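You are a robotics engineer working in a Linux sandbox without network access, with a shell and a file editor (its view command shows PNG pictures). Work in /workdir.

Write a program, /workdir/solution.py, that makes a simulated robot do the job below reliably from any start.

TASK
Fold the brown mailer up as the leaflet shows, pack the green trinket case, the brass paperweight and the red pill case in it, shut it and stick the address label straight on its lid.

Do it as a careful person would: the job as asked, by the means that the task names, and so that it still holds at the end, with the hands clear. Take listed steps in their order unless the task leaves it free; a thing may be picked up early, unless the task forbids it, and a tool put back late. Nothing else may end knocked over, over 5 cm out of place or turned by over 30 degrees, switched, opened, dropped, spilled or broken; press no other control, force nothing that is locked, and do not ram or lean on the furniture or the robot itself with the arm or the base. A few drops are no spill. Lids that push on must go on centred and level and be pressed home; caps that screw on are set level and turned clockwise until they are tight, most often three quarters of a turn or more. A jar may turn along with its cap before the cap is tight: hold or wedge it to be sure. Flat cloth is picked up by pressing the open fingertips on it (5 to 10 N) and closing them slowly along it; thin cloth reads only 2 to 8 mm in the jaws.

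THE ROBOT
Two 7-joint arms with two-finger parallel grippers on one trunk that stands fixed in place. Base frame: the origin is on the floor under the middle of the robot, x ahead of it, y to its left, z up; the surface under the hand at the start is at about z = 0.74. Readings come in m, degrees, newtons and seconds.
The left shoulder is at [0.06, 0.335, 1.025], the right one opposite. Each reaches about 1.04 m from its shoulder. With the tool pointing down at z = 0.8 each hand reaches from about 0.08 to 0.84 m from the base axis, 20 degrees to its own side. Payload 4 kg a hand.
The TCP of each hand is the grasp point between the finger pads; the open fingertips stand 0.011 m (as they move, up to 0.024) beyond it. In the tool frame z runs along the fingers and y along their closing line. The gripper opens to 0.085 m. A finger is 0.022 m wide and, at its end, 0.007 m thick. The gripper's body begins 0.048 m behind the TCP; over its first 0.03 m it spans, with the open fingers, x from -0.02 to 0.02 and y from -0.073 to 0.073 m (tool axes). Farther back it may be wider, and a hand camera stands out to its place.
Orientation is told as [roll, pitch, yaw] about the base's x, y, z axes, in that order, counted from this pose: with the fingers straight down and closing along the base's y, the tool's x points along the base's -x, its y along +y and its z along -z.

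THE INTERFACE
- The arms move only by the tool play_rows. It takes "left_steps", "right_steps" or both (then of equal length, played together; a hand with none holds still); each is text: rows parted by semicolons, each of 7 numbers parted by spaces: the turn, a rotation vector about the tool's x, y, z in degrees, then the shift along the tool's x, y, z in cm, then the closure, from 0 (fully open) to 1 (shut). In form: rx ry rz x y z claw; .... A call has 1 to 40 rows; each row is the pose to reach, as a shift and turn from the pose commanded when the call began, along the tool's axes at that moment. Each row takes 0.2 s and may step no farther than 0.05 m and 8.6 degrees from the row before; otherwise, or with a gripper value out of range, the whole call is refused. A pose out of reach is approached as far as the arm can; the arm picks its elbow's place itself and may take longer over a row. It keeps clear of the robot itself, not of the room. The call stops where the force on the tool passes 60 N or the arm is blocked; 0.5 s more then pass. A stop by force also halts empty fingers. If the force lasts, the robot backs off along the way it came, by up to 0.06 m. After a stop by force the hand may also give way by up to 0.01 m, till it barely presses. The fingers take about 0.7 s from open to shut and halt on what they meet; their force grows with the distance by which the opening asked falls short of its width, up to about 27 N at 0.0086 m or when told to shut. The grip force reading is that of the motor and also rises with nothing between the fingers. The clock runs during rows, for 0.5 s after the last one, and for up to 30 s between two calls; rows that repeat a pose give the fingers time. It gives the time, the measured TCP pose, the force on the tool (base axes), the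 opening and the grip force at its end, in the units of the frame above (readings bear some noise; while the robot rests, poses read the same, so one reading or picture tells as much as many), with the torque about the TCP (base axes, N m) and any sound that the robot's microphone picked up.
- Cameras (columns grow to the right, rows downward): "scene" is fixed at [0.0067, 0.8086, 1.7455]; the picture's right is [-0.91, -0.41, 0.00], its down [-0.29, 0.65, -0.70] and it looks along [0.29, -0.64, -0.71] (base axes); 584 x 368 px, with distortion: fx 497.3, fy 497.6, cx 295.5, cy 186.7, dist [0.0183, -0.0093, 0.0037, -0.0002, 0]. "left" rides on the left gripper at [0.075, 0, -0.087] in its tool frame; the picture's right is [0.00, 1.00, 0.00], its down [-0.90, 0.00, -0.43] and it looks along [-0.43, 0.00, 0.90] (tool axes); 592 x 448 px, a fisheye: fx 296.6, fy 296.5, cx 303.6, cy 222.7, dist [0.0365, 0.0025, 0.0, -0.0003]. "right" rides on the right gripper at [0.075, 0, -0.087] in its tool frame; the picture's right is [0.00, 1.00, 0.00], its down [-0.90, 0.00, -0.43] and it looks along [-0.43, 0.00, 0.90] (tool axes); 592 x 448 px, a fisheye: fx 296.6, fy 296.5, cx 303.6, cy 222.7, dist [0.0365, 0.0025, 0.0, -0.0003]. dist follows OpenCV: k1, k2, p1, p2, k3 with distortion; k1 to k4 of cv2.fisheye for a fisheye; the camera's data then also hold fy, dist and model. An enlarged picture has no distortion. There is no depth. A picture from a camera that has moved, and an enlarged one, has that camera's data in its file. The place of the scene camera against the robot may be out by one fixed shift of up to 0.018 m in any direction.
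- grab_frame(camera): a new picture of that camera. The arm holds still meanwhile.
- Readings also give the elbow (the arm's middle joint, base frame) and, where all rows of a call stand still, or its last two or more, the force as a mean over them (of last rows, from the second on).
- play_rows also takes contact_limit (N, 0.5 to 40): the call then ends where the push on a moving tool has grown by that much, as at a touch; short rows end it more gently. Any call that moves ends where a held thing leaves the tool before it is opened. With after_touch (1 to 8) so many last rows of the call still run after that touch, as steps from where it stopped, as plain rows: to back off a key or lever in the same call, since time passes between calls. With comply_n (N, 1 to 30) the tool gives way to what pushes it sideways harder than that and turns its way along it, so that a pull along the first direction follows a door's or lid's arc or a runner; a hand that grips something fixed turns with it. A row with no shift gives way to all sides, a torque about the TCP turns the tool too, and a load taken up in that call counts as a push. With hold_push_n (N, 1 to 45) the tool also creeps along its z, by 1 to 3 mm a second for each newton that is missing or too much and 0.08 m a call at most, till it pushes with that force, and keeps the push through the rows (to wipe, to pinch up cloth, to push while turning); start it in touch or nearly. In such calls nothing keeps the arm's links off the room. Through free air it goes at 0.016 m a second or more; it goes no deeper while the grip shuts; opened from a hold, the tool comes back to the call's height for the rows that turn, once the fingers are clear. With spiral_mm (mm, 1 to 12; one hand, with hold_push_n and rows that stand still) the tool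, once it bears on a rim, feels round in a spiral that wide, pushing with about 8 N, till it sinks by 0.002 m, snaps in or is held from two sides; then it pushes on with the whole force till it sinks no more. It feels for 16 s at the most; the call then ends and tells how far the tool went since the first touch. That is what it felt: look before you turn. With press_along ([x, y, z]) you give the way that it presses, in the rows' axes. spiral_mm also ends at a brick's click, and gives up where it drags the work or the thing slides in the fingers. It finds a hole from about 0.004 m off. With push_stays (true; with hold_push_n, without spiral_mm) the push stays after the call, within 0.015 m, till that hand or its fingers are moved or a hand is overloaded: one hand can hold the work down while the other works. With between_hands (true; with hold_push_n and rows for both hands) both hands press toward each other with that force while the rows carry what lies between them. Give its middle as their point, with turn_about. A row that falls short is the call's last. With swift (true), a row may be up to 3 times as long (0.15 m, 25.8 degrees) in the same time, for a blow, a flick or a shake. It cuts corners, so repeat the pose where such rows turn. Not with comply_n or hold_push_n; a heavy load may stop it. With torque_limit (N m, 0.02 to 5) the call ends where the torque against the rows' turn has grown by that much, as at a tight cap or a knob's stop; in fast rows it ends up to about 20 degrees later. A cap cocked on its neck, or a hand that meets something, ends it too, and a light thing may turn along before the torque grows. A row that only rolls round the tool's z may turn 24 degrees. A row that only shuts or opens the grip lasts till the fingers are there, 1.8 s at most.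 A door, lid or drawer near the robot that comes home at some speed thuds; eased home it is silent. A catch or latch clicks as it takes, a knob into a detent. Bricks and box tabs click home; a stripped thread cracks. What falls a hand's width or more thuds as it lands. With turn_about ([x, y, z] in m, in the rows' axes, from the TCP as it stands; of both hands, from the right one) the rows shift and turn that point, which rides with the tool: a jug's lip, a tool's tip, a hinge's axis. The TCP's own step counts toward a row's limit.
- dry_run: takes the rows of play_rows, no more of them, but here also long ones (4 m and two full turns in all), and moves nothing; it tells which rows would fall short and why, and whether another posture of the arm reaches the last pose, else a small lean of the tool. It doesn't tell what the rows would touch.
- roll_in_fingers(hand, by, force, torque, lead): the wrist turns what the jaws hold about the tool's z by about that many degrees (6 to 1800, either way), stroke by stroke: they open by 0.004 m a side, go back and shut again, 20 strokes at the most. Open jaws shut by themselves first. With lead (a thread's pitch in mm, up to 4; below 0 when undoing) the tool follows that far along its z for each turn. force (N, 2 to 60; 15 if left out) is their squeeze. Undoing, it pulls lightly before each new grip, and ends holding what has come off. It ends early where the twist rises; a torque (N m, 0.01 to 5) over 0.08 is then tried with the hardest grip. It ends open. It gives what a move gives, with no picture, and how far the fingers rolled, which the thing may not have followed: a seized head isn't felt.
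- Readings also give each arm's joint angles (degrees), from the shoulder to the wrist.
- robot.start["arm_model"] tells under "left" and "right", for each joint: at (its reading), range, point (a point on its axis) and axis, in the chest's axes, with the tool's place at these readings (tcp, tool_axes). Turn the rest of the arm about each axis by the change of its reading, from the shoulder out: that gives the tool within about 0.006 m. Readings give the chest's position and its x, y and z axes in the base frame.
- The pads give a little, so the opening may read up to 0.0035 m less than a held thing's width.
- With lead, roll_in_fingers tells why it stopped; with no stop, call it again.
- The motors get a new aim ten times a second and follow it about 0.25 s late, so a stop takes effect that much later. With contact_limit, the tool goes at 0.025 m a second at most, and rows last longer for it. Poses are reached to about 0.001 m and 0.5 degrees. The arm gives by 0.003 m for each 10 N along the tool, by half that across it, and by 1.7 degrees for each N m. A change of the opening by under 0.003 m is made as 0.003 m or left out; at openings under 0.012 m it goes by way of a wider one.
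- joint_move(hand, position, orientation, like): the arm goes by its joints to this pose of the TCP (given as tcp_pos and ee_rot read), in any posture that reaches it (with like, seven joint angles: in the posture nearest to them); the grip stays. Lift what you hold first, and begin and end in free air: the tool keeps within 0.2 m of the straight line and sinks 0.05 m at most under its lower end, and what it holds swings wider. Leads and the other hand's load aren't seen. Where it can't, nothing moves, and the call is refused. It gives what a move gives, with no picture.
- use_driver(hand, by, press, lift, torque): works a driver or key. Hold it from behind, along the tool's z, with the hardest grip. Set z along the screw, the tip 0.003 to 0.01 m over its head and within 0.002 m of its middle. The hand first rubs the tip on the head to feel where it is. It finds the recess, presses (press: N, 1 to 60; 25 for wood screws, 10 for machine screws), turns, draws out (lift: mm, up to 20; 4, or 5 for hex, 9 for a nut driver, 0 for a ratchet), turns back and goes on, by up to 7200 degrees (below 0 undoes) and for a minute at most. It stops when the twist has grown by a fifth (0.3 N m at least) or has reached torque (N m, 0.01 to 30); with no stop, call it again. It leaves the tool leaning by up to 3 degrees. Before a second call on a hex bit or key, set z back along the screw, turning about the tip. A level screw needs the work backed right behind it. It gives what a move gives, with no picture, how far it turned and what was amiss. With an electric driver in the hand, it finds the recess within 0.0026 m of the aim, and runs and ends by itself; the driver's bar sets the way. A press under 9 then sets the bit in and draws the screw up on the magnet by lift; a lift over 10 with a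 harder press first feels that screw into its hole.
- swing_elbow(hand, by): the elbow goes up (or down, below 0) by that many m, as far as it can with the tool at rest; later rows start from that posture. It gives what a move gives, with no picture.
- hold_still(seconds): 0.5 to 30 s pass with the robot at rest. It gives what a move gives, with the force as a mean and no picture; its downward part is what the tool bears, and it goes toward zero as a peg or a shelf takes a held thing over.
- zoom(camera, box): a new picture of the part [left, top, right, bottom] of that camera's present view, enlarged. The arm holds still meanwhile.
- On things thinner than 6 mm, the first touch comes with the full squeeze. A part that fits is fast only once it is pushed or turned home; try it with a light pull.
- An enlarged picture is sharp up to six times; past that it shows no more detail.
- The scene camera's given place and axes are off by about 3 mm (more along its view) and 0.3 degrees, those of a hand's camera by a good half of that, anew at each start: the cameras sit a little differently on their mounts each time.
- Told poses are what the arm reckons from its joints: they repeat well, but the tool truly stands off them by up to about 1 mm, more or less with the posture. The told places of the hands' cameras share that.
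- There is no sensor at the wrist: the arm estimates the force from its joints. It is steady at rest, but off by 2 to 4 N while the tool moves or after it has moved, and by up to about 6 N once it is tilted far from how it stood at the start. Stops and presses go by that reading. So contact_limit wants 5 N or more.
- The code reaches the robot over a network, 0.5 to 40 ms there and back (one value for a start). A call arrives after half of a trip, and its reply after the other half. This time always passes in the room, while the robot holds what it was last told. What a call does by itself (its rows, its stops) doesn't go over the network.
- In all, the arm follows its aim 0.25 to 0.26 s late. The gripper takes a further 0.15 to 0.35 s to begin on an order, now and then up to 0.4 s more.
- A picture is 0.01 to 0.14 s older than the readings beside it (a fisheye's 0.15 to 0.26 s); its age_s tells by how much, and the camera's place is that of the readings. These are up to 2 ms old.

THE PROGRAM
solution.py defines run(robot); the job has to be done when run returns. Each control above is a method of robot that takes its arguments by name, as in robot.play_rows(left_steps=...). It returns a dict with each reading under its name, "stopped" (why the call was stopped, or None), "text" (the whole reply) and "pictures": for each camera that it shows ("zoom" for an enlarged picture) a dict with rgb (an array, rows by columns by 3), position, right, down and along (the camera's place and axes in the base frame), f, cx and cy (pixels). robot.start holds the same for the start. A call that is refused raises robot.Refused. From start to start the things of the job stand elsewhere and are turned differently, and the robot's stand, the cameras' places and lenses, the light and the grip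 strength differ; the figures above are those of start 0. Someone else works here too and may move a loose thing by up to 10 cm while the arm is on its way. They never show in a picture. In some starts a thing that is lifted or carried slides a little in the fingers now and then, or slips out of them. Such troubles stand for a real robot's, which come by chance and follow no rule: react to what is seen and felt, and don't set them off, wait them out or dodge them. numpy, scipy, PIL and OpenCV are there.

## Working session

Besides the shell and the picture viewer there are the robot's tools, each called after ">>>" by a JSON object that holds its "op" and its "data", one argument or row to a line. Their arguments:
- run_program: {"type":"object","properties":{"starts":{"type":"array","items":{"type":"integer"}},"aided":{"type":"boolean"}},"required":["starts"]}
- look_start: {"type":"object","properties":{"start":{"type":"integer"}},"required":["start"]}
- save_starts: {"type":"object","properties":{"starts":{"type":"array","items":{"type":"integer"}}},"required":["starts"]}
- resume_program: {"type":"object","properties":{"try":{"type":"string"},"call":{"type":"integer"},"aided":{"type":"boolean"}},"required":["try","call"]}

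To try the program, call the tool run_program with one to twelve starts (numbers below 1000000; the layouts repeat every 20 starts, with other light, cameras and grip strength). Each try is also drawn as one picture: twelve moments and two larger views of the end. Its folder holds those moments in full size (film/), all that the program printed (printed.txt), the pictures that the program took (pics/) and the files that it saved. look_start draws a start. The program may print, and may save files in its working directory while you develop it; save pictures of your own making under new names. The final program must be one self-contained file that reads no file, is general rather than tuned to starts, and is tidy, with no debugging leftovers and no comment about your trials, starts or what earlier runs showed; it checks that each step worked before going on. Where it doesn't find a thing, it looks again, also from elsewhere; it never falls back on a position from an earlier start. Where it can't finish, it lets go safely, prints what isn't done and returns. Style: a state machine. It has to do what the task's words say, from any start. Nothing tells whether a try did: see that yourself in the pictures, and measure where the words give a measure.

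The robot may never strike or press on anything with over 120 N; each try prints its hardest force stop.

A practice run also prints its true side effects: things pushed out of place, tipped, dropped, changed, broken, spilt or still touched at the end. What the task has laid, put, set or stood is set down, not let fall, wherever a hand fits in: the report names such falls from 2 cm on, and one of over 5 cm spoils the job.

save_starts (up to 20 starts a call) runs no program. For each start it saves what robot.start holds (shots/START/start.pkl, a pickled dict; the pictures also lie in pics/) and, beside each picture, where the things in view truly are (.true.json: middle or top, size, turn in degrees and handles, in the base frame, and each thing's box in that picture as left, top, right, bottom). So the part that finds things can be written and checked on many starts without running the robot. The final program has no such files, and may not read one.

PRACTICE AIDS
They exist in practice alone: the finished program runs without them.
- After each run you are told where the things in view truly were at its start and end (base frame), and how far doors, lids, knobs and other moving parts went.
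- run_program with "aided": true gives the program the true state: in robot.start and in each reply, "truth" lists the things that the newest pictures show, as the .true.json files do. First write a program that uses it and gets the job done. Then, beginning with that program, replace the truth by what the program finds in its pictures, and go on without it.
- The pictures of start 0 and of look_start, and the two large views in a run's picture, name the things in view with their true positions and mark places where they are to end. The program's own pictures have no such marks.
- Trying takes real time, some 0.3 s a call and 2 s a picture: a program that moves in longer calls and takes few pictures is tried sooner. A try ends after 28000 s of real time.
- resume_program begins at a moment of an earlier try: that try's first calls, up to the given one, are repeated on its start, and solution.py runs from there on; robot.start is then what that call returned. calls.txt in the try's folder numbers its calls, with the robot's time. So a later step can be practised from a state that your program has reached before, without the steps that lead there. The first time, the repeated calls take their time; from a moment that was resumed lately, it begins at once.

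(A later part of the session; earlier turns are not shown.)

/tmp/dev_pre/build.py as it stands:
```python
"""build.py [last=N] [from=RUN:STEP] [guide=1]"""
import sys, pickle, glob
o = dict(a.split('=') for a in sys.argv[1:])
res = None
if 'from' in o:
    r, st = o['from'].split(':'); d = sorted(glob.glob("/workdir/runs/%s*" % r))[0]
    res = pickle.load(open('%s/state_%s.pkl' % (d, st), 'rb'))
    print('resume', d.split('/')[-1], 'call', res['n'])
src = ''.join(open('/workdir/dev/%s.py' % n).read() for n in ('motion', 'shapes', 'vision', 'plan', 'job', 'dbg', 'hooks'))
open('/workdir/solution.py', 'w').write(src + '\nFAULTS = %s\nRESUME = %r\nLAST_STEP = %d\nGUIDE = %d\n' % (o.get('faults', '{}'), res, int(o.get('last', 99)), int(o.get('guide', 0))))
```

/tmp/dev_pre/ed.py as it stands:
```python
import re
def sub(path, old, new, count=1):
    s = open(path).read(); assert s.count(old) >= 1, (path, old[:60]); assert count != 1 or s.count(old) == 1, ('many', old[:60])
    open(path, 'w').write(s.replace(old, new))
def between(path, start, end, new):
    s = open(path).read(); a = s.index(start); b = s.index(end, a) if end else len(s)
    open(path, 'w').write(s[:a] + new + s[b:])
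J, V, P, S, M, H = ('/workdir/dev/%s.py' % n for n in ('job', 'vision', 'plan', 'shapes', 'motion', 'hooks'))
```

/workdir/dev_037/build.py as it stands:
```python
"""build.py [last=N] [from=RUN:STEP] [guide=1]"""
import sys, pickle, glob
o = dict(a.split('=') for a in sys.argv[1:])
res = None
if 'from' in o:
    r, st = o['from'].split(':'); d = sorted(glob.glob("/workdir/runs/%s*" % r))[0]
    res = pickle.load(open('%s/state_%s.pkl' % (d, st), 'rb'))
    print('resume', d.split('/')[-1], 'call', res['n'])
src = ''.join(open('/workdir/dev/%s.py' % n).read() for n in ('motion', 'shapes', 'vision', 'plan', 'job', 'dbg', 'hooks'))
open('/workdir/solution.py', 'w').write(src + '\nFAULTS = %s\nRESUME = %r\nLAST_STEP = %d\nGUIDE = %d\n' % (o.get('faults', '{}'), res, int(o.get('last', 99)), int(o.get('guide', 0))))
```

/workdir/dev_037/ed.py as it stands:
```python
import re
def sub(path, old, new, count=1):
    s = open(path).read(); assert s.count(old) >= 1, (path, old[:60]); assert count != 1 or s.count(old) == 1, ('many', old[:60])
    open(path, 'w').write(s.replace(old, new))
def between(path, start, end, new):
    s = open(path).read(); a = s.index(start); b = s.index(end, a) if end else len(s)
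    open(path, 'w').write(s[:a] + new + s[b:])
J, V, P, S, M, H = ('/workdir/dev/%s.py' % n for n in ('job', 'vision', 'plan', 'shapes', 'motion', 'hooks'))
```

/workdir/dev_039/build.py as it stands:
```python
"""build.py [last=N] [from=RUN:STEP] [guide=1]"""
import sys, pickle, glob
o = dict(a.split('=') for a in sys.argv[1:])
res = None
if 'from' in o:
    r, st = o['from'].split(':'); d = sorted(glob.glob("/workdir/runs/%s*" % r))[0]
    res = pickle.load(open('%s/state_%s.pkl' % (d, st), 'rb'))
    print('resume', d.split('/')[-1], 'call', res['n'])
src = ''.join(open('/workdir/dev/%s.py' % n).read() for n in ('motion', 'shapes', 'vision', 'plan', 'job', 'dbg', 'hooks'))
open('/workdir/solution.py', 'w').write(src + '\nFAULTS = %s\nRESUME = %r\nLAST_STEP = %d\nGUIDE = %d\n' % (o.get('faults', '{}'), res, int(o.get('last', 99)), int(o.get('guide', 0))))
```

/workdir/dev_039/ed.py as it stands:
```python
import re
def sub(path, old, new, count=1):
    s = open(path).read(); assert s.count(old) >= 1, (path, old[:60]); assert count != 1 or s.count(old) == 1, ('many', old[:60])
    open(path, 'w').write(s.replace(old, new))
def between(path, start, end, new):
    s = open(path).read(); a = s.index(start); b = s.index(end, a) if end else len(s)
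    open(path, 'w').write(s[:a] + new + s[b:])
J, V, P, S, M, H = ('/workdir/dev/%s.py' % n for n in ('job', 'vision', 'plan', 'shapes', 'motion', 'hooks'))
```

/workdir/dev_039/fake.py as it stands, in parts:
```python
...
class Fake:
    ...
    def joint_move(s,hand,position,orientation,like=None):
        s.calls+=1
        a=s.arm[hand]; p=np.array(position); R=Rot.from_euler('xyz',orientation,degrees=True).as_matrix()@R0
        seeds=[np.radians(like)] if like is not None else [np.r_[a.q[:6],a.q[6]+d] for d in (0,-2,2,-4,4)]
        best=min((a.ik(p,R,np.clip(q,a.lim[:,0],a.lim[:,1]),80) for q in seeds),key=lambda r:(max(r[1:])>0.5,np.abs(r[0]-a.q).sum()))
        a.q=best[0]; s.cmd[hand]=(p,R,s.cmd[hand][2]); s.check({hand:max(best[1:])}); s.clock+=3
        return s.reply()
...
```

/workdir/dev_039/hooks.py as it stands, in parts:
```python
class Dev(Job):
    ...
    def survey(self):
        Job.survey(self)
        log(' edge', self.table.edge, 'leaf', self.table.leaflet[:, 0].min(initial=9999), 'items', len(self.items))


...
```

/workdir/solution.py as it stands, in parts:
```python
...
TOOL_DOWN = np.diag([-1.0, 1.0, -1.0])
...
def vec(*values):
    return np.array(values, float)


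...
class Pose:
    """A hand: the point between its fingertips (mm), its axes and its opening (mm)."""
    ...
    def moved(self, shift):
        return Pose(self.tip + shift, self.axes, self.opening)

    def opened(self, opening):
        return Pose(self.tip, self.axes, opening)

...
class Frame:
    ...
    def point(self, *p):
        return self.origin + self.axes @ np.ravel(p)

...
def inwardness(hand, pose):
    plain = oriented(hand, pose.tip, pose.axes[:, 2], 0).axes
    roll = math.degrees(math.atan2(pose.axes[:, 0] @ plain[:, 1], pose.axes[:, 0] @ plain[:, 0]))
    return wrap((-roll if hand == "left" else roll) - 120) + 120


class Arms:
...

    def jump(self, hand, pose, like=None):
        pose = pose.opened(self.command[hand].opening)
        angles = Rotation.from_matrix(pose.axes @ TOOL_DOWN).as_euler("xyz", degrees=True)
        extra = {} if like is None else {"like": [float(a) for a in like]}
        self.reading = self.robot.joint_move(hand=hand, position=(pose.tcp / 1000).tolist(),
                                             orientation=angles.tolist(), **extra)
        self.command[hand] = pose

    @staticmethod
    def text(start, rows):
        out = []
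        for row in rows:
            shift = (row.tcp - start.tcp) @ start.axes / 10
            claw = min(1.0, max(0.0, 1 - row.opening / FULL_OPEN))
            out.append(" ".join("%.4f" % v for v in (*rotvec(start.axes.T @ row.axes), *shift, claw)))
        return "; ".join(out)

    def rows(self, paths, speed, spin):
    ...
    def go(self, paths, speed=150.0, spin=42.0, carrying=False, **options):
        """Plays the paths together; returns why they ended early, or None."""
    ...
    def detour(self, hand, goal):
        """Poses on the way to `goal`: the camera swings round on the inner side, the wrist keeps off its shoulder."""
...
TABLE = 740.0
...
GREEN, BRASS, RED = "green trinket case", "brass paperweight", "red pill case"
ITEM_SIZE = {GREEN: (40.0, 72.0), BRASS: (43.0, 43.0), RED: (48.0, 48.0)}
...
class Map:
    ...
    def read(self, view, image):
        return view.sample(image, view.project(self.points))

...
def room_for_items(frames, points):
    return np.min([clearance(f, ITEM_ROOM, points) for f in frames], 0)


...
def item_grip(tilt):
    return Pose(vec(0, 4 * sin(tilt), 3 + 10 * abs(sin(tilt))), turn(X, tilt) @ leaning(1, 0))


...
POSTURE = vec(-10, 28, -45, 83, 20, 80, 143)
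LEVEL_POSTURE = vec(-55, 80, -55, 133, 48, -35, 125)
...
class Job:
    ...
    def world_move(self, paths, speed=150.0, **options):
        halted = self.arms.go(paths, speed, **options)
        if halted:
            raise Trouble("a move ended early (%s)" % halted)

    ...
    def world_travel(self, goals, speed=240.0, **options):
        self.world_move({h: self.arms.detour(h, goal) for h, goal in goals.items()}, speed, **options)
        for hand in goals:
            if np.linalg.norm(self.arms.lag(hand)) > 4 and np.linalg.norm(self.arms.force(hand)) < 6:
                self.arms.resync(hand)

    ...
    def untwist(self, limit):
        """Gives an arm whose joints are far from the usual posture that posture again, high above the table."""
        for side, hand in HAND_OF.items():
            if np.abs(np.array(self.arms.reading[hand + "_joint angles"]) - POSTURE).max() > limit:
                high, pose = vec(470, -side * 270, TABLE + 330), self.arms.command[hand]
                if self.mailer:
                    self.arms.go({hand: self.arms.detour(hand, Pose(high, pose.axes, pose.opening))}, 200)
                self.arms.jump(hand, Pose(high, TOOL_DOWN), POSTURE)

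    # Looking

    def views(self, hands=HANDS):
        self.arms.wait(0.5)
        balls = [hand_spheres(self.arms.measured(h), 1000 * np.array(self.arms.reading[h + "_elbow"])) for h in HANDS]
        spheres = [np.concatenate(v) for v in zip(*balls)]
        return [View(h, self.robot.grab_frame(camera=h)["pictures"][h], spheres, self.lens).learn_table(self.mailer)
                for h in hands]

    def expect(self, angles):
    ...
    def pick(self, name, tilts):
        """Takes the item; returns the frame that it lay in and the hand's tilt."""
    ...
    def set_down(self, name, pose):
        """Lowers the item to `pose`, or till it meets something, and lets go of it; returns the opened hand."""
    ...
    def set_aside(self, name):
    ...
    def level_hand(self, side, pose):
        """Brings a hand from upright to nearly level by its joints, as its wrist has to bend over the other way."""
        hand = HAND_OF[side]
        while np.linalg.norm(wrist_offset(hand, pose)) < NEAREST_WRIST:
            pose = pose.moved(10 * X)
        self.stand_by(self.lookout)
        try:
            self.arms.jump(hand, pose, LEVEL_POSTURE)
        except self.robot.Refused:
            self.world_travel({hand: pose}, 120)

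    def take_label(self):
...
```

View /workdir/v.png

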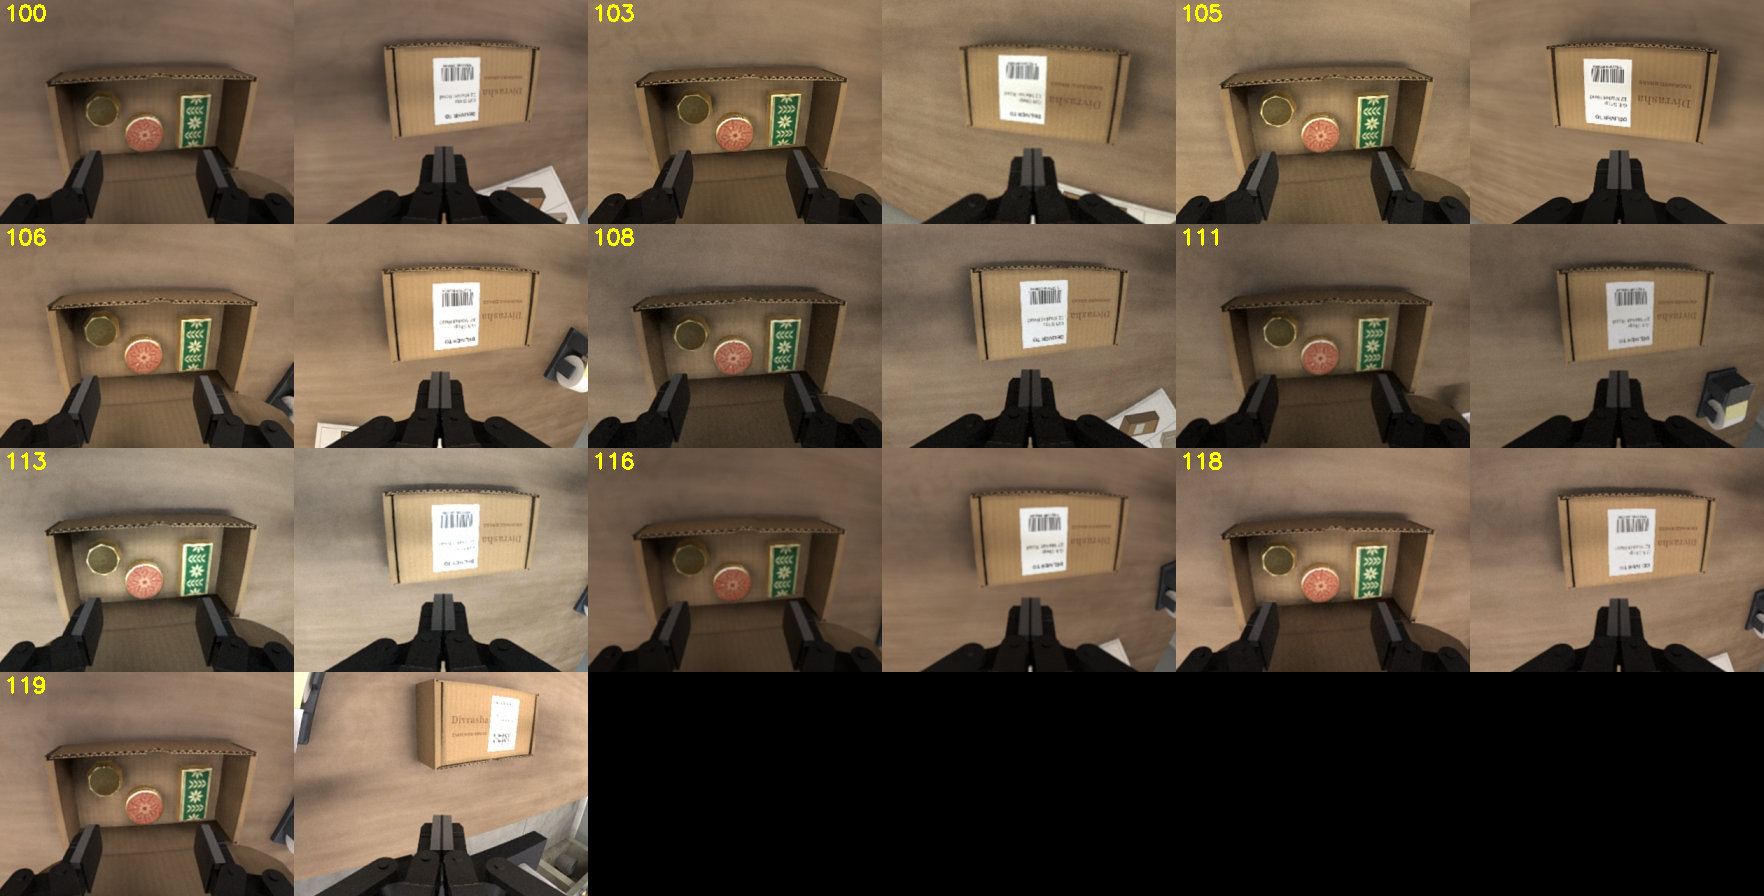

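```bash
cd /workdir; cat > /tmp/e.py <<'E'
exec(open('/workdir/dev/ed.py').read())
between(M, '    def jump(self, hand, pose, like=None):', '    @staticmethod\n    def text', '''    def jump(self, hand, pose, posture):
        """Goes to the pose by the joints, in the posture nearest to the given one; tells whether there was a way."""
        pose = pose.opened(self.command[hand].opening)
        angles = Rotation.from_matrix(pose.axes @ TOOL_DOWN).as_euler("xyz", degrees=True)
        try:
            self.reading = self.robot.joint_move(hand=hand, position=(pose.tcp / 1000).tolist(),
                                                 orientation=angles.tolist(), like=posture.tolist())
        except self.robot.Refused:
            return False
        self.command[hand] = pose
        return True

''')
between(J, '''            if np.abs(np.array(self.arms.reading[hand + "_joint angles"])''', '\n    # Looking', '''            if np.abs(np.array(self.arms.reading[hand + "_joint angles"]) - POSTURE).max() < limit:
                continue
            for x, y in ((470, 270), (480, 320), (530, 290)):
                high, pose = vec(x, -side * y, TABLE + 330), self.arms.command[hand]
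                if self.mailer:
                    self.arms.go({hand: self.arms.detour(hand, Pose(high, pose.axes, pose.opening))}, 200)
                if self.arms.jump(hand, Pose(high, TOOL_DOWN), POSTURE):
                    break
''')
sub(J, '''        try:
            self.arms.jump(hand, pose, LEVEL_POSTURE)
        except self.robot.Refused:
''', '''        if not self.arms.jump(hand, pose, LEVEL_POSTURE):
''')
sub(H, '''        log(' edge', self.table.edge''', '''        s = int(os.getcwd().split('start')[-1].split('_')[0])
        if FAULTS.get('beside'):
            name, way, then = FAULTS['beside'][s]
            frame, tilt = self.pick(name, (0,)); g = self.items[GREEN]; w = ITEM_SIZE[name][0]
            spot = max((g.point(k * vec(*way, 0)) for k in (1, -1)), key=lambda p: room_for_items([self.box], p)[0])
            yaw = g.yaw + (90 if way[0] else 0)
            place = min((Frame(spot, yaw + a) for a in (0, 180)), key=lambda f: abs(inwardness('right', f.pose(item_grip(0))) - 80))
            held = item_grip(0).opened(w - 12); self.places = [self.box]
            self.world_move({"right": frame.pose(held).moved(28 * Z)}, 120); self.world_travel({"right": place.pose(held).moved(28 * Z)}, 180)
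            self.world_move({"right": place.pose(held).moved(7 * Z)}, 100); self.world_move({"right": self.set_down(name, place.pose(held)).moved(75 * Z)})
            log(' PLACED', name[0], np.int32(spot[:2]))
            self.set_aside(GREEN if then == 'g' else name); log(' ASIDE')
        log(' edge', self.table.edge''')
E
python3 /tmp/e.py; python3 dev/build.py last=1 faults="{'beside':{81:(RED,(46,0),'g'),82:(BRASS,(44,0),'g'),86:(BRASS,(0,60),'g'),93:(RED,(46,0),'d')}}"; tail -4 solution.py
```

```text
FAULTS = {'beside':{81:(RED,(46,0),'g'),82:(BRASS,(44,0),'g'),86:(BRASS,(0,60),'g'),93:(RED,(46,0),'d')}}
RESUME = None
LAST_STEP = 1
GUIDE = 0
```

>>> {"op": "run_program", "data": {
  "starts": [81,82,86,93],
  "aided": true
}}

```text
start 81: the program ran to its end; ended at 209 s after 152 calls; force stops 0; side effects: none; picture: runs/040_start81/film.png
truly, at the start (base frame, m): brown mailer middle [0.406, -0.052, 0.741], turned -90.0 degrees; green trinket case middle [0.683, -0.174, 0.748], turned -156.0 degrees; brown mailer inside top [0.41, -0.052, 0.743], turned -90.0 degrees; brass paperweight middle [0.533, -0.248, 0.748], turned -153.0 degrees; red pill case middle [0.405, -0.363, 0.749], turned 32.0 degrees; address label middle [0.468, 0.31, 0.815], turned -89.0 degrees; brown mailer right inner wall middle [0.404, -0.248, 0.741], turned to 0.0 degrees (shut 90.0, open 0.0); brown mailer right wall top middle [0.405, -0.216, 0.741], turned to 0.0 degrees (shut 90.0, open 0.0); brown mailer right back ear middle [0.489, -0.177, 0.741], turned to 0.0 degrees (shut 90.0, open 0.0); brown mailer right outer wall middle [0.405, -0.184, 0.741], turned to -0.0 degrees (shut 90.0, open 0.0); brown mailer right lid wing middle [0.575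, -0.166, 0.741], turned to 0.0 degrees (shut 90.0, open 0.0); brown mailer left back ear middle [0.491, 0.073, 0.741], turned to 0.0 degrees (shut 90.0, open 0.0); brown mailer left outer wall middle [0.407, 0.081, 0.741], turned to -0.0 degrees (shut 90.0, open 0.0); brown mailer left wall top middle [0.407, 0.113, 0.741], turned to 0.0 degrees (shut 90.0, open 0.0); brown mailer left inner wall middle [0.407, 0.145, 0.741], turned to 0.0 degrees (shut 90.0, open 0.0); brown mailer right front ear middle [0.321, -0.176, 0.741], turned to -0.0 degrees (shut 90.0, open 0.0)
truly, at the end (base frame, m): brown mailer middle [0.465, -0.06, 0.742], turned -88.0 degrees; green trinket case middle [0.56, -0.469, 0.748], turned -130.0 degrees; brown mailer inside top [0.469, -0.06, 0.743], turned -88.0 degrees; address label middle [0.468, 0.31, 0.815], turned -89.0 degrees; brown mailer right back ear middle [0.553, -0.183, 0.742], turned to 0.1 degrees (shut 90.0, open 0.0); brown mailer left front ear middle [0.376, 0.062, 0.742], turned to 0.1 degrees (shut 90.0, open 0.0); brown mailer left wall top middle [0.459, 0.104, 0.742], turned to 0.0 degrees (shut 90.0, open 0.0); brown mailer left inner wall middle [0.458, 0.136, 0.742], turned to 0.0 degrees (shut 90.0, open 0.0); brown mailer left outer wall middle [0.46, 0.072, 0.742], turned to -0.0 degrees (shut 90.0, open 0.0); brown mailer right wall top middle [0.47, -0.225, 0.742], turned to 0.0 degrees (shut 90.0, open 0.0); brown mailer right inner wall middle [0.471, -0.257, 0.742], turned to 0.0 degrees (shut 90.0, open 0.0); brown mailer right outer wall middle [0.469, -0.193, 0.742], turned to 0.0 degrees (shut 90.0, open 0.0); brown mailer right lid wing middle [0.638, -0.168, 0.742], turned to 0.1 degrees (shut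 90.0, open 0.0); brown mailer left back ear middle [0.545, 0.067, 0.742], turned to 0.0 degrees (shut 90.0, open 0.0); brown mailer back wall middle [0.55, -0.058, 0.742], turned to -0.0 degrees (shut 90.0, open 0.0); brown mailer right front ear middle [0.384, -0.188, 0.742], turned to 0.0 degrees (shut 90.0, open 0.0)
truly, parts that move: brown mailer right inner wall turns from 90 (shut) to 0 (open) degrees: 0 at the start, 0 to 0 on the way, 0 at the end; brown mailer right wall top turns from 90 (shut) to 0 (open) degrees: 0 at the start, 0 to 0 on the way, 0 at the end; brown mailer right back ear turns from 90 (shut) to 0 (open) degrees: 0 at the start, 0 to 0.1 on the way, 0.1 at the end; brown mailer right outer wall turns from 90 (shut) to 0 (open) degrees: -0 at the start, -0 to -0 on the way, 0 at the end; brown mailer right lid wing turns from 90 (shut) to 0 (open) degrees: 0 at the start, 0 to 0.1 on the way, 0.1 at the end; brown mailer left back ear turns from 90 (shut) to 0 (open) degrees: 0 at the start, 0 to 0 on the way, 0 at the end; brown mailer left outer wall turns from 90 (shut) to 0 (open) degrees: -0 at the start, -0 to -0 on the way, -0 at the end; brown mailer left wall top turns from 90 (shut) to 0 (open) degrees: 0 at the start, 0 to 0 on the way, 0 at the end

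start 82: the program ran to its end; ended at 197 s after 147 calls; force stops 0; side effects: none; picture: runs/040_start82/film.png
truly, at the start (base frame, m): brown mailer middle [0.436, 0.076, 0.741], turned -61.0 degrees; green trinket case middle [0.383, -0.179, 0.748], turned 96.0 degrees; brown mailer inside top [0.439, 0.078, 0.743], turned -61.0 degrees; brass paperweight middle [0.556, -0.254, 0.748], turned 69.0 degrees; red pill case middle [0.648, -0.172, 0.749], turned -112.0 degrees; address label middle [0.35, 0.4, 0.815], turned -94.0 degrees; brown mailer right inner wall middle [0.532, -0.095, 0.741], turned to 0.0 degrees (shut 90.0, open 0.0); brown mailer right wall top middle [0.517, -0.067, 0.741], turned to 0.0 degrees (shut 90.0, open 0.0); brown mailer right outer wall middle [0.501, -0.039, 0.741], turned to -0.0 degrees (shut 90.0, open 0.0); brown mailer right front ear middle [0.424, -0.074, 0.741], turned to -0.0 degrees (shut 90.0, open 0.0); brown mailer left back ear middle [0.448, 0.226, 0.741], turned to 0.0 degrees (shut 90.0, open 0.0); brown mailer left outer wall middle [0.371, 0.192, 0.741], turned to -0.0 degrees (shut 90.0, open 0.0); brown mailer left wall top middle [0.355, 0.22, 0.741], turned to 0.0 degrees (shut 90.0, open 0.0); brown mailer right back ear middle [0.57, 0.009, 0.741], turned to 0.0 degrees (shut 90.0, open 0.0); brown mailer left inner wall middle [0.339, 0.247, 0.741], turned to 0.0 degrees (shut 90.0, open 0.0); brown mailer back wall middle [0.51, 0.118, 0.741], turned to -0.0 degrees (shut 90.0, open 0.0)
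truly, at the end (base frame, m): brown mailer middle [0.451, -0.058, 0.742], turned -86.0 degrees; brown mailer inside top [0.455, -0.057, 0.743], turned -86.0 degrees; red pill case middle [0.669, -0.389, 0.749], turned -137.0 degrees; address label middle [0.35, 0.4, 0.815], turned -94.0 degrees; brown mailer left front ear middle [0.359, 0.062, 0.742], turned to 0.0 degrees (shut 90.0, open 0.0); brown mailer right back ear middle [0.543, -0.177, 0.742], turned to 0.0 degrees (shut 90.0, open 0.0); brown mailer left wall top middle [0.44, 0.107, 0.742], turned to 0.1 degrees (shut 90.0, open 0.0); brown mailer right wall top middle [0.461, -0.222, 0.742], turned to 0.1 degrees (shut 90.0, open 0.0); brown mailer left inner wall middle [0.438, 0.139, 0.742], turned to 0.0 degrees (shut 90.0, open 0.0); brown mailer right inner wall middle [0.463, -0.254, 0.742], turned to 0.0 degrees (shut 90.0, open 0.0); brown mailer left outer wall middle [0.442, 0.075, 0.741], turned to -0.0 degrees (shut 90.0, open 0.0); brown mailer right outer wall middle [0.459, -0.19, 0.741], turned to -0.0 degrees (shut 90.0, open 0.0); brown mailer right lid wing middle [0.628, -0.16, 0.742], turned to 0.1 degrees (shut 90.0, open 0.0); brown mailer left back ear middle [0.527, 0.072, 0.742], turned to 0.0 degrees (shut 90.0, open 0.0); brown mailer right front ear middle [0.375, -0.188, 0.742], turned to 0.0 degrees (shut 90.0, open 0.0); brown mailer front wall middle [0.366, -0.063, 0.742], turned to 0.0 degrees (shut 90.0, open 0.0)
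truly, parts that move: brown mailer right inner wall turns from 90 (shut) to 0 (open) degrees: 0 at the start, 0 to 0 on the way, 0 at the end; brown mailer right wall top turns from 90 (shut) to 0 (open) degrees: 0 at the start, 0 to 0.1 on the way, 0.1 at the end; brown mailer right outer wall turns from 90 (shut) to 0 (open) degrees: -0 at the start, -0 to -0 on the way, -0 at the end; brown mailer right front ear turns from 90 (shut) to 0 (open) degrees: -0 at the start, -0 to -0 on the way, 0 at the end; brown mailer left back ear turns from 90 (shut) to 0 (open) degrees: 0 at the start, 0 to 0 on the way, 0 at the end; brown mailer left outer wall turns from 90 (shut) to 0 (open) degrees: -0 at the start, -0 to -0 on the way, -0 at the end; brown mailer left wall top turns from 90 (shut) to 0 (open) degrees: 0 at the start, 0 to 0.1 on the way, 0.1 at the end; brown mailer right back ear turns from 90 (shut) to 0 (open) degrees: 0 at the start, 0 to 0 on the way, 0 at the end

start 86: the program ran to its end; ended at 131 s after 91 calls; force stops 0; side effects: none; picture: runs/040_start86/film.png
truly, at the start (base frame, m): brown mailer middle [0.388, 0.025, 0.741], turned -86.0 degrees; green trinket case middle [0.677, -0.189, 0.748], turned -4.0 degrees; brown mailer inside top [0.392, 0.025, 0.743], turned -86.0 degrees; brass paperweight middle [0.372, -0.3, 0.748], turned 105.0 degrees; red pill case middle [0.564, -0.234, 0.749], turned -105.0 degrees; address label middle [0.563, 0.235, 0.815], turned -112.0 degrees; label dispenser middle [0.632, 0.207, 0.782], turned -112.0 degrees; brown mailer left lid wing middle [0.55, 0.15, 0.741], turned to 0.0 degrees (shut 90.0, open 0.0); brown mailer left back ear middle [0.463, 0.156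, 0.741], turned to 0.0 degrees (shut 90.0, open 0.0); brown mailer right inner wall middle [0.402, -0.171, 0.741], turned to 0.0 degrees (shut 90.0, open 0.0); brown mailer right back ear middle [0.481, -0.093, 0.741], turned to 0.0 degrees (shut 90.0, open 0.0); brown mailer right lid wing middle [0.566, -0.076, 0.741], turned to 0.0 degrees (shut 90.0, open 0.0); brown mailer right wall top middle [0.4, -0.14, 0.741], turned to 0.0 degrees (shut 90.0, open 0.0); brown mailer left outer wall middle [0.378, 0.157, 0.741], turned to -0.0 degrees (shut 90.0, open 0.0); brown mailer left wall top middle [0.376, 0.189, 0.741], turned to 0.0 degrees (shut 90.0, open 0.0); brown mailer right outer wall middle [0.398, -0.107, 0.741], turned to -0.0 degrees (shut 90.0, open 0.0)
truly, at the end (base frame, m): brown mailer middle [0.444, -0.044, 0.742], turned -86.0 degrees; green trinket case middle [0.67, -0.449, 0.748], turned 54.0 degrees; brown mailer inside top [0.448, -0.044, 0.743], turned -86.0 degrees; red pill case middle [0.44, -0.499, 0.749], turned -139.0 degrees; address label middle [0.563, 0.235, 0.815], turned -112.0 degrees; brown mailer left front ear middle [0.351, 0.074, 0.742], turned to 0.3 degrees (shut 90.0, open 0.0); brown mailer right back ear middle [0.537, -0.163, 0.742], turned to 0.0 degrees (shut 90.0, open 0.0); brown mailer left wall top middle [0.432, 0.12, 0.742], turned to 0.1 degrees (shut 90.0, open 0.0); brown mailer left outer wall middle [0.434, 0.088, 0.742], turned to -0.0 degrees (shut 90.0, open 0.0); brown mailer left inner wall middle [0.43, 0.152, 0.742], turned to 0.0 degrees (shut 90.0, open 0.0); brown mailer right wall top middle [0.455, -0.209, 0.742], turned to 0.0 degrees (shut 90.0, open 0.0); brown mailer right inner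 wall middle [0.458, -0.24, 0.742], turned to 0.0 degrees (shut 90.0, open 0.0); brown mailer right outer wall middle [0.453, -0.176, 0.742], turned to 0.0 degrees (shut 90.0, open 0.0); brown mailer right lid wing middle [0.622, -0.145, 0.742], turned to 0.0 degrees (shut 90.0, open 0.0); brown mailer left back ear middle [0.519, 0.086, 0.742], turned to 0.0 degrees (shut 90.0, open 0.0); brown mailer right front ear middle [0.369, -0.175, 0.742], turned to 0.0 degrees (shut 90.0, open 0.0)
truly, parts that move: brown mailer left lid wing turns from 90 (shut) to 0 (open) degrees: 0 at the start, 0 to 0 on the way, 0 at the end; brown mailer left back ear turns from 90 (shut) to 0 (open) degrees: 0 at the start, 0 to 0 on the way, 0 at the end; brown mailer right inner wall turns from 90 (shut) to 0 (open) degrees: 0 at the start, 0 to 0 on the way, 0 at the end; brown mailer right back ear turns from 90 (shut) to 0 (open) degrees: 0 at the start, 0 to 0 on the way, 0 at the end; brown mailer right lid wing turns from 90 (shut) to 0 (open) degrees: 0 at the start, 0 to 0 on the way, 0 at the end; brown mailer right wall top turns from 90 (shut) to 0 (open) degrees: 0 at the start, 0 to 0 on the way, 0 at the end; brown mailer left outer wall turns from 90 (shut) to 0 (open) degrees: -0 at the start, -0 to -0 on the way, -0 at the end; brown mailer left wall top turns from 90 (shut) to 0 (open) degrees: 0 at the start, 0 to 0.1 on the way, 0.1 at the end

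start 93: the program ran to its end; ended at 272 s after 194 calls; force stops 0; side effects: none; picture: runs/040_start93/film.png
truly, at the start (base frame, m): brown mailer middle [0.565, 0.031, 0.741], turned -83.0 degrees; green trinket case middle [0.709, -0.298, 0.748], turned -13.0 degrees; brown mailer inside top [0.569, 0.032, 0.743], turned -83.0 degrees; brass paperweight middle [0.616, -0.246, 0.748], turned 73.0 degrees; red pill case middle [0.436, -0.376, 0.749], turned 5.0 degrees; address label middle [0.605, 0.348, 0.815], turned -113.0 degrees; brown mailer left wall top middle [0.546, 0.195, 0.741], turned to 0.0 degrees (shut 90.0, open 0.0); brown mailer left inner wall middle [0.543, 0.227, 0.741], turned to 0.0 degrees (shut 90.0, open 0.0); brown mailer left outer wall middle [0.55, 0.163, 0.741], turned to -0.0 degrees (shut 90.0, open 0.0); brown mailer left front ear middle [0.467, 0.146, 0.741], turned to -0.0 degrees (shut 90.0, open 0.0); brown mailer left back ear middle [0.634, 0.165, 0.741], turned to 0.0 degrees (shut 90.0, open 0.0); label dispenser middle [0.674, 0.319, 0.782], turned -113.0 degrees; brown mailer front wall middle [0.481, 0.022, 0.741], turned to 0.0 degrees (shut 90.0, open 0.0); brown mailer back wall middle [0.65, 0.041, 0.741], turned to -0.0 degrees (shut 90.0, open 0.0); brown mailer left lid wing middle [0.721, 0.164, 0.741], turned to 0.0 degrees (shut 90.0, open 0.0); brown mailer right inner wall middle [0.588, -0.164, 0.741], turned to 0.0 degrees (shut 90.0, open 0.0)
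truly, at the end (base frame, m): brown mailer middle [0.484, -0.06, 0.742], turned -88.0 degrees; green trinket case middle [0.567, -0.449, 0.748], turned 52.0 degrees; brown mailer inside top [0.488, -0.06, 0.743], turned -88.0 degrees; brass paperweight middle [0.46, -0.431, 0.748], turned 55.0 degrees; red pill case middle [0.678, -0.41, 0.749], turned -4.0 degrees; address label middle [0.605, 0.348, 0.815], turned -113.0 degrees; brown mailer left front ear middle [0.395, 0.062, 0.742], turned to 0.0 degrees (shut 90.0, open 0.0); brown mailer right back ear middle [0.573, -0.182, 0.742], turned to 0.3 degrees (shut 90.0, open 0.0); brown mailer right wall top middle [0.49, -0.225, 0.742], turned to 0.1 degrees (shut 90.0, open 0.0); brown mailer left wall top middle [0.478, 0.105, 0.742], turned to 0.0 degrees (shut 90.0, open 0.0); brown mailer right inner wall middle [0.491, -0.256, 0.742], turned to 0.0 degrees (shut 90.0, open 0.0); brown mailer right outer wall middle [0.489, -0.192, 0.741], turned to -0.0 degrees (shut 90.0, open 0.0); brown mailer left inner wall middle [0.477, 0.137, 0.742], turned to 0.0 degrees (shut 90.0, open 0.0); brown mailer left outer wall middle [0.479, 0.073, 0.742], turned to 0.0 degrees (shut 90.0, open 0.0); brown mailer right lid wing middle [0.658, -0.167, 0.742], turned to 0.0 degrees (shut 90.0, open 0.0); brown mailer right front ear middle [0.404, -0.188, 0.742], turned to 0.0 degrees (shut 90.0, open 0.0)
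truly, parts that move: brown mailer left wall top turns from 90 (shut) to 0 (open) degrees: 0 at the start, 0 to 0 on the way, 0 at the end; brown mailer left inner wall turns from 90 (shut) to 0 (open) degrees: 0 at the start, 0 to 0 on the way, 0 at the end; brown mailer left outer wall turns from 90 (shut) to 0 (open) degrees: -0 at the start, -0 to -0 on the way, 0 at the end; brown mailer left front ear turns from 90 (shut) to 0 (open) degrees: -0 at the start, -0 to -0 on the way, 0 at the end; brown mailer left back ear turns from 90 (shut) to 0 (open) degrees: 0 at the start, 0 to 0 on the way, 0 at the end; brown mailer front wall turns from 90 (shut) to 0 (open) degrees: 0 at the start, 0 to 0 on the way, 0 at the end; brown mailer back wall turns from 90 (shut) to 0 (open) degrees: -0 at the start, -0 to -0 on the way, -0 at the end; brown mailer left lid wing turns from 90 (shut) to 0 (open) degrees: 0 at the start, 0 to 0 on the way, 0 at the end
```

```bash
cd /workdir; cp dev_039/../solution.py /tmp/last_dev.py; cat dev_039/{motion,shapes,vision,plan,job,main}.py > solution.py; for d in runs/040*; do echo $d; cut -c1-330 $d/log.txt; echo; done
```

```text
runs/040_start81

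0survey #0 t0: r PLACED r [ 724 -155] {#36 stopped in row 3 (right hand): the force on the tool changed by as much as was asked; the commanded pose now lies on the row's lin} TROUBLE a move ended early (stopped in row 3 (right hand): the force on the to
0survey #39 t52: RECOVERED r PLACED r [ 731 -150] r g ASIDE edge 280.5 leaf 792.0 items 3
1make_r #97 t138: g r b goal(470,-60,-87)

runs/040_start82

0survey #0 t0: b PLACED b [ 385 -222] {#29 stopped in row 3 (right hand): the force on the tool changed by as much as was asked; the commanded pose now lies on the row's lin} TROUBLE a move ended early (stopped in row 3 (right hand): the force on the to
0survey #32 t41: {#37 left hand OOR: row 9 (row 9: joint 4, 7 at its end; short by 0.035 m and 4.0 degrees)} RECOVERED b PLACED b [ 386 -228] b g ASIDE edge 280.5 leaf 744.0 items 3
1make_r #92 t124: g b r goal(450,-60,-87)

runs/040_start86

0survey #0 t0: b PLACED b [ 673 -250] g(1,-11) ASIDE edge 280.5 leaf 744.0 items 3
1make_r #36 t54: g b r goal(450,-50,-87) 11 mv8

runs/040_start93

0survey #0 t0: r PLACED r [ 752 -308] TROUBLE the red pill case is not in sight
0survey #52 t79: RECOVERED TROUBLE the red pill case keeps moving
0survey #94 t134: {#97 right hand OOR: row 3 (row 3: joint 4 at its end; short by 0.008 m and 0.0 degrees)} RECOVERED r PLACED r [ 761 -309] r ASIDE edge 328.5 leaf 880.0 items 3
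1make_r #152 t218: g b goal(480,-60,-87)
```

```bash
cd /workdir; ls; wc -l dev/*.py solution.py
```

```text
dev
dev_033
dev_035
dev_037
dev_039
m_scene.png
pics
runs
shots
solution.py
start0
v.png
v1.png
    11 dev/Q.py
    13 dev/base.py
    10 dev/build.py
    20 dev/cam.py
    14 dev/chk.py
    37 dev/dbg.py
    49 dev/e1.py
     8 dev/ed.py
   158 dev/fake.py
   457 dev/fold.py
   457 dev/fold_old.py
   142 dev/hooks.py
   910 dev/job.py
     6 dev/lay.py
    24 dev/main.py
    17 dev/mont.py
   234 dev/motion.py
   148 dev/plan.py
    21 dev/plot_lay.py
   136 dev/shapes.py
    60 dev/stub.py
    60 dev/stub_old.py
    17 dev/sweep.py
    13 dev/t1.py
    14 dev/t2.py
    16 dev/t3.py
    15 dev/t4.py
    23 dev/t5.py
    31 dev/t6.py
    22 dev/tr.py
   411 dev/vision.py
    42 dev/vt.py
  1858 solution.py
  5454 total
```

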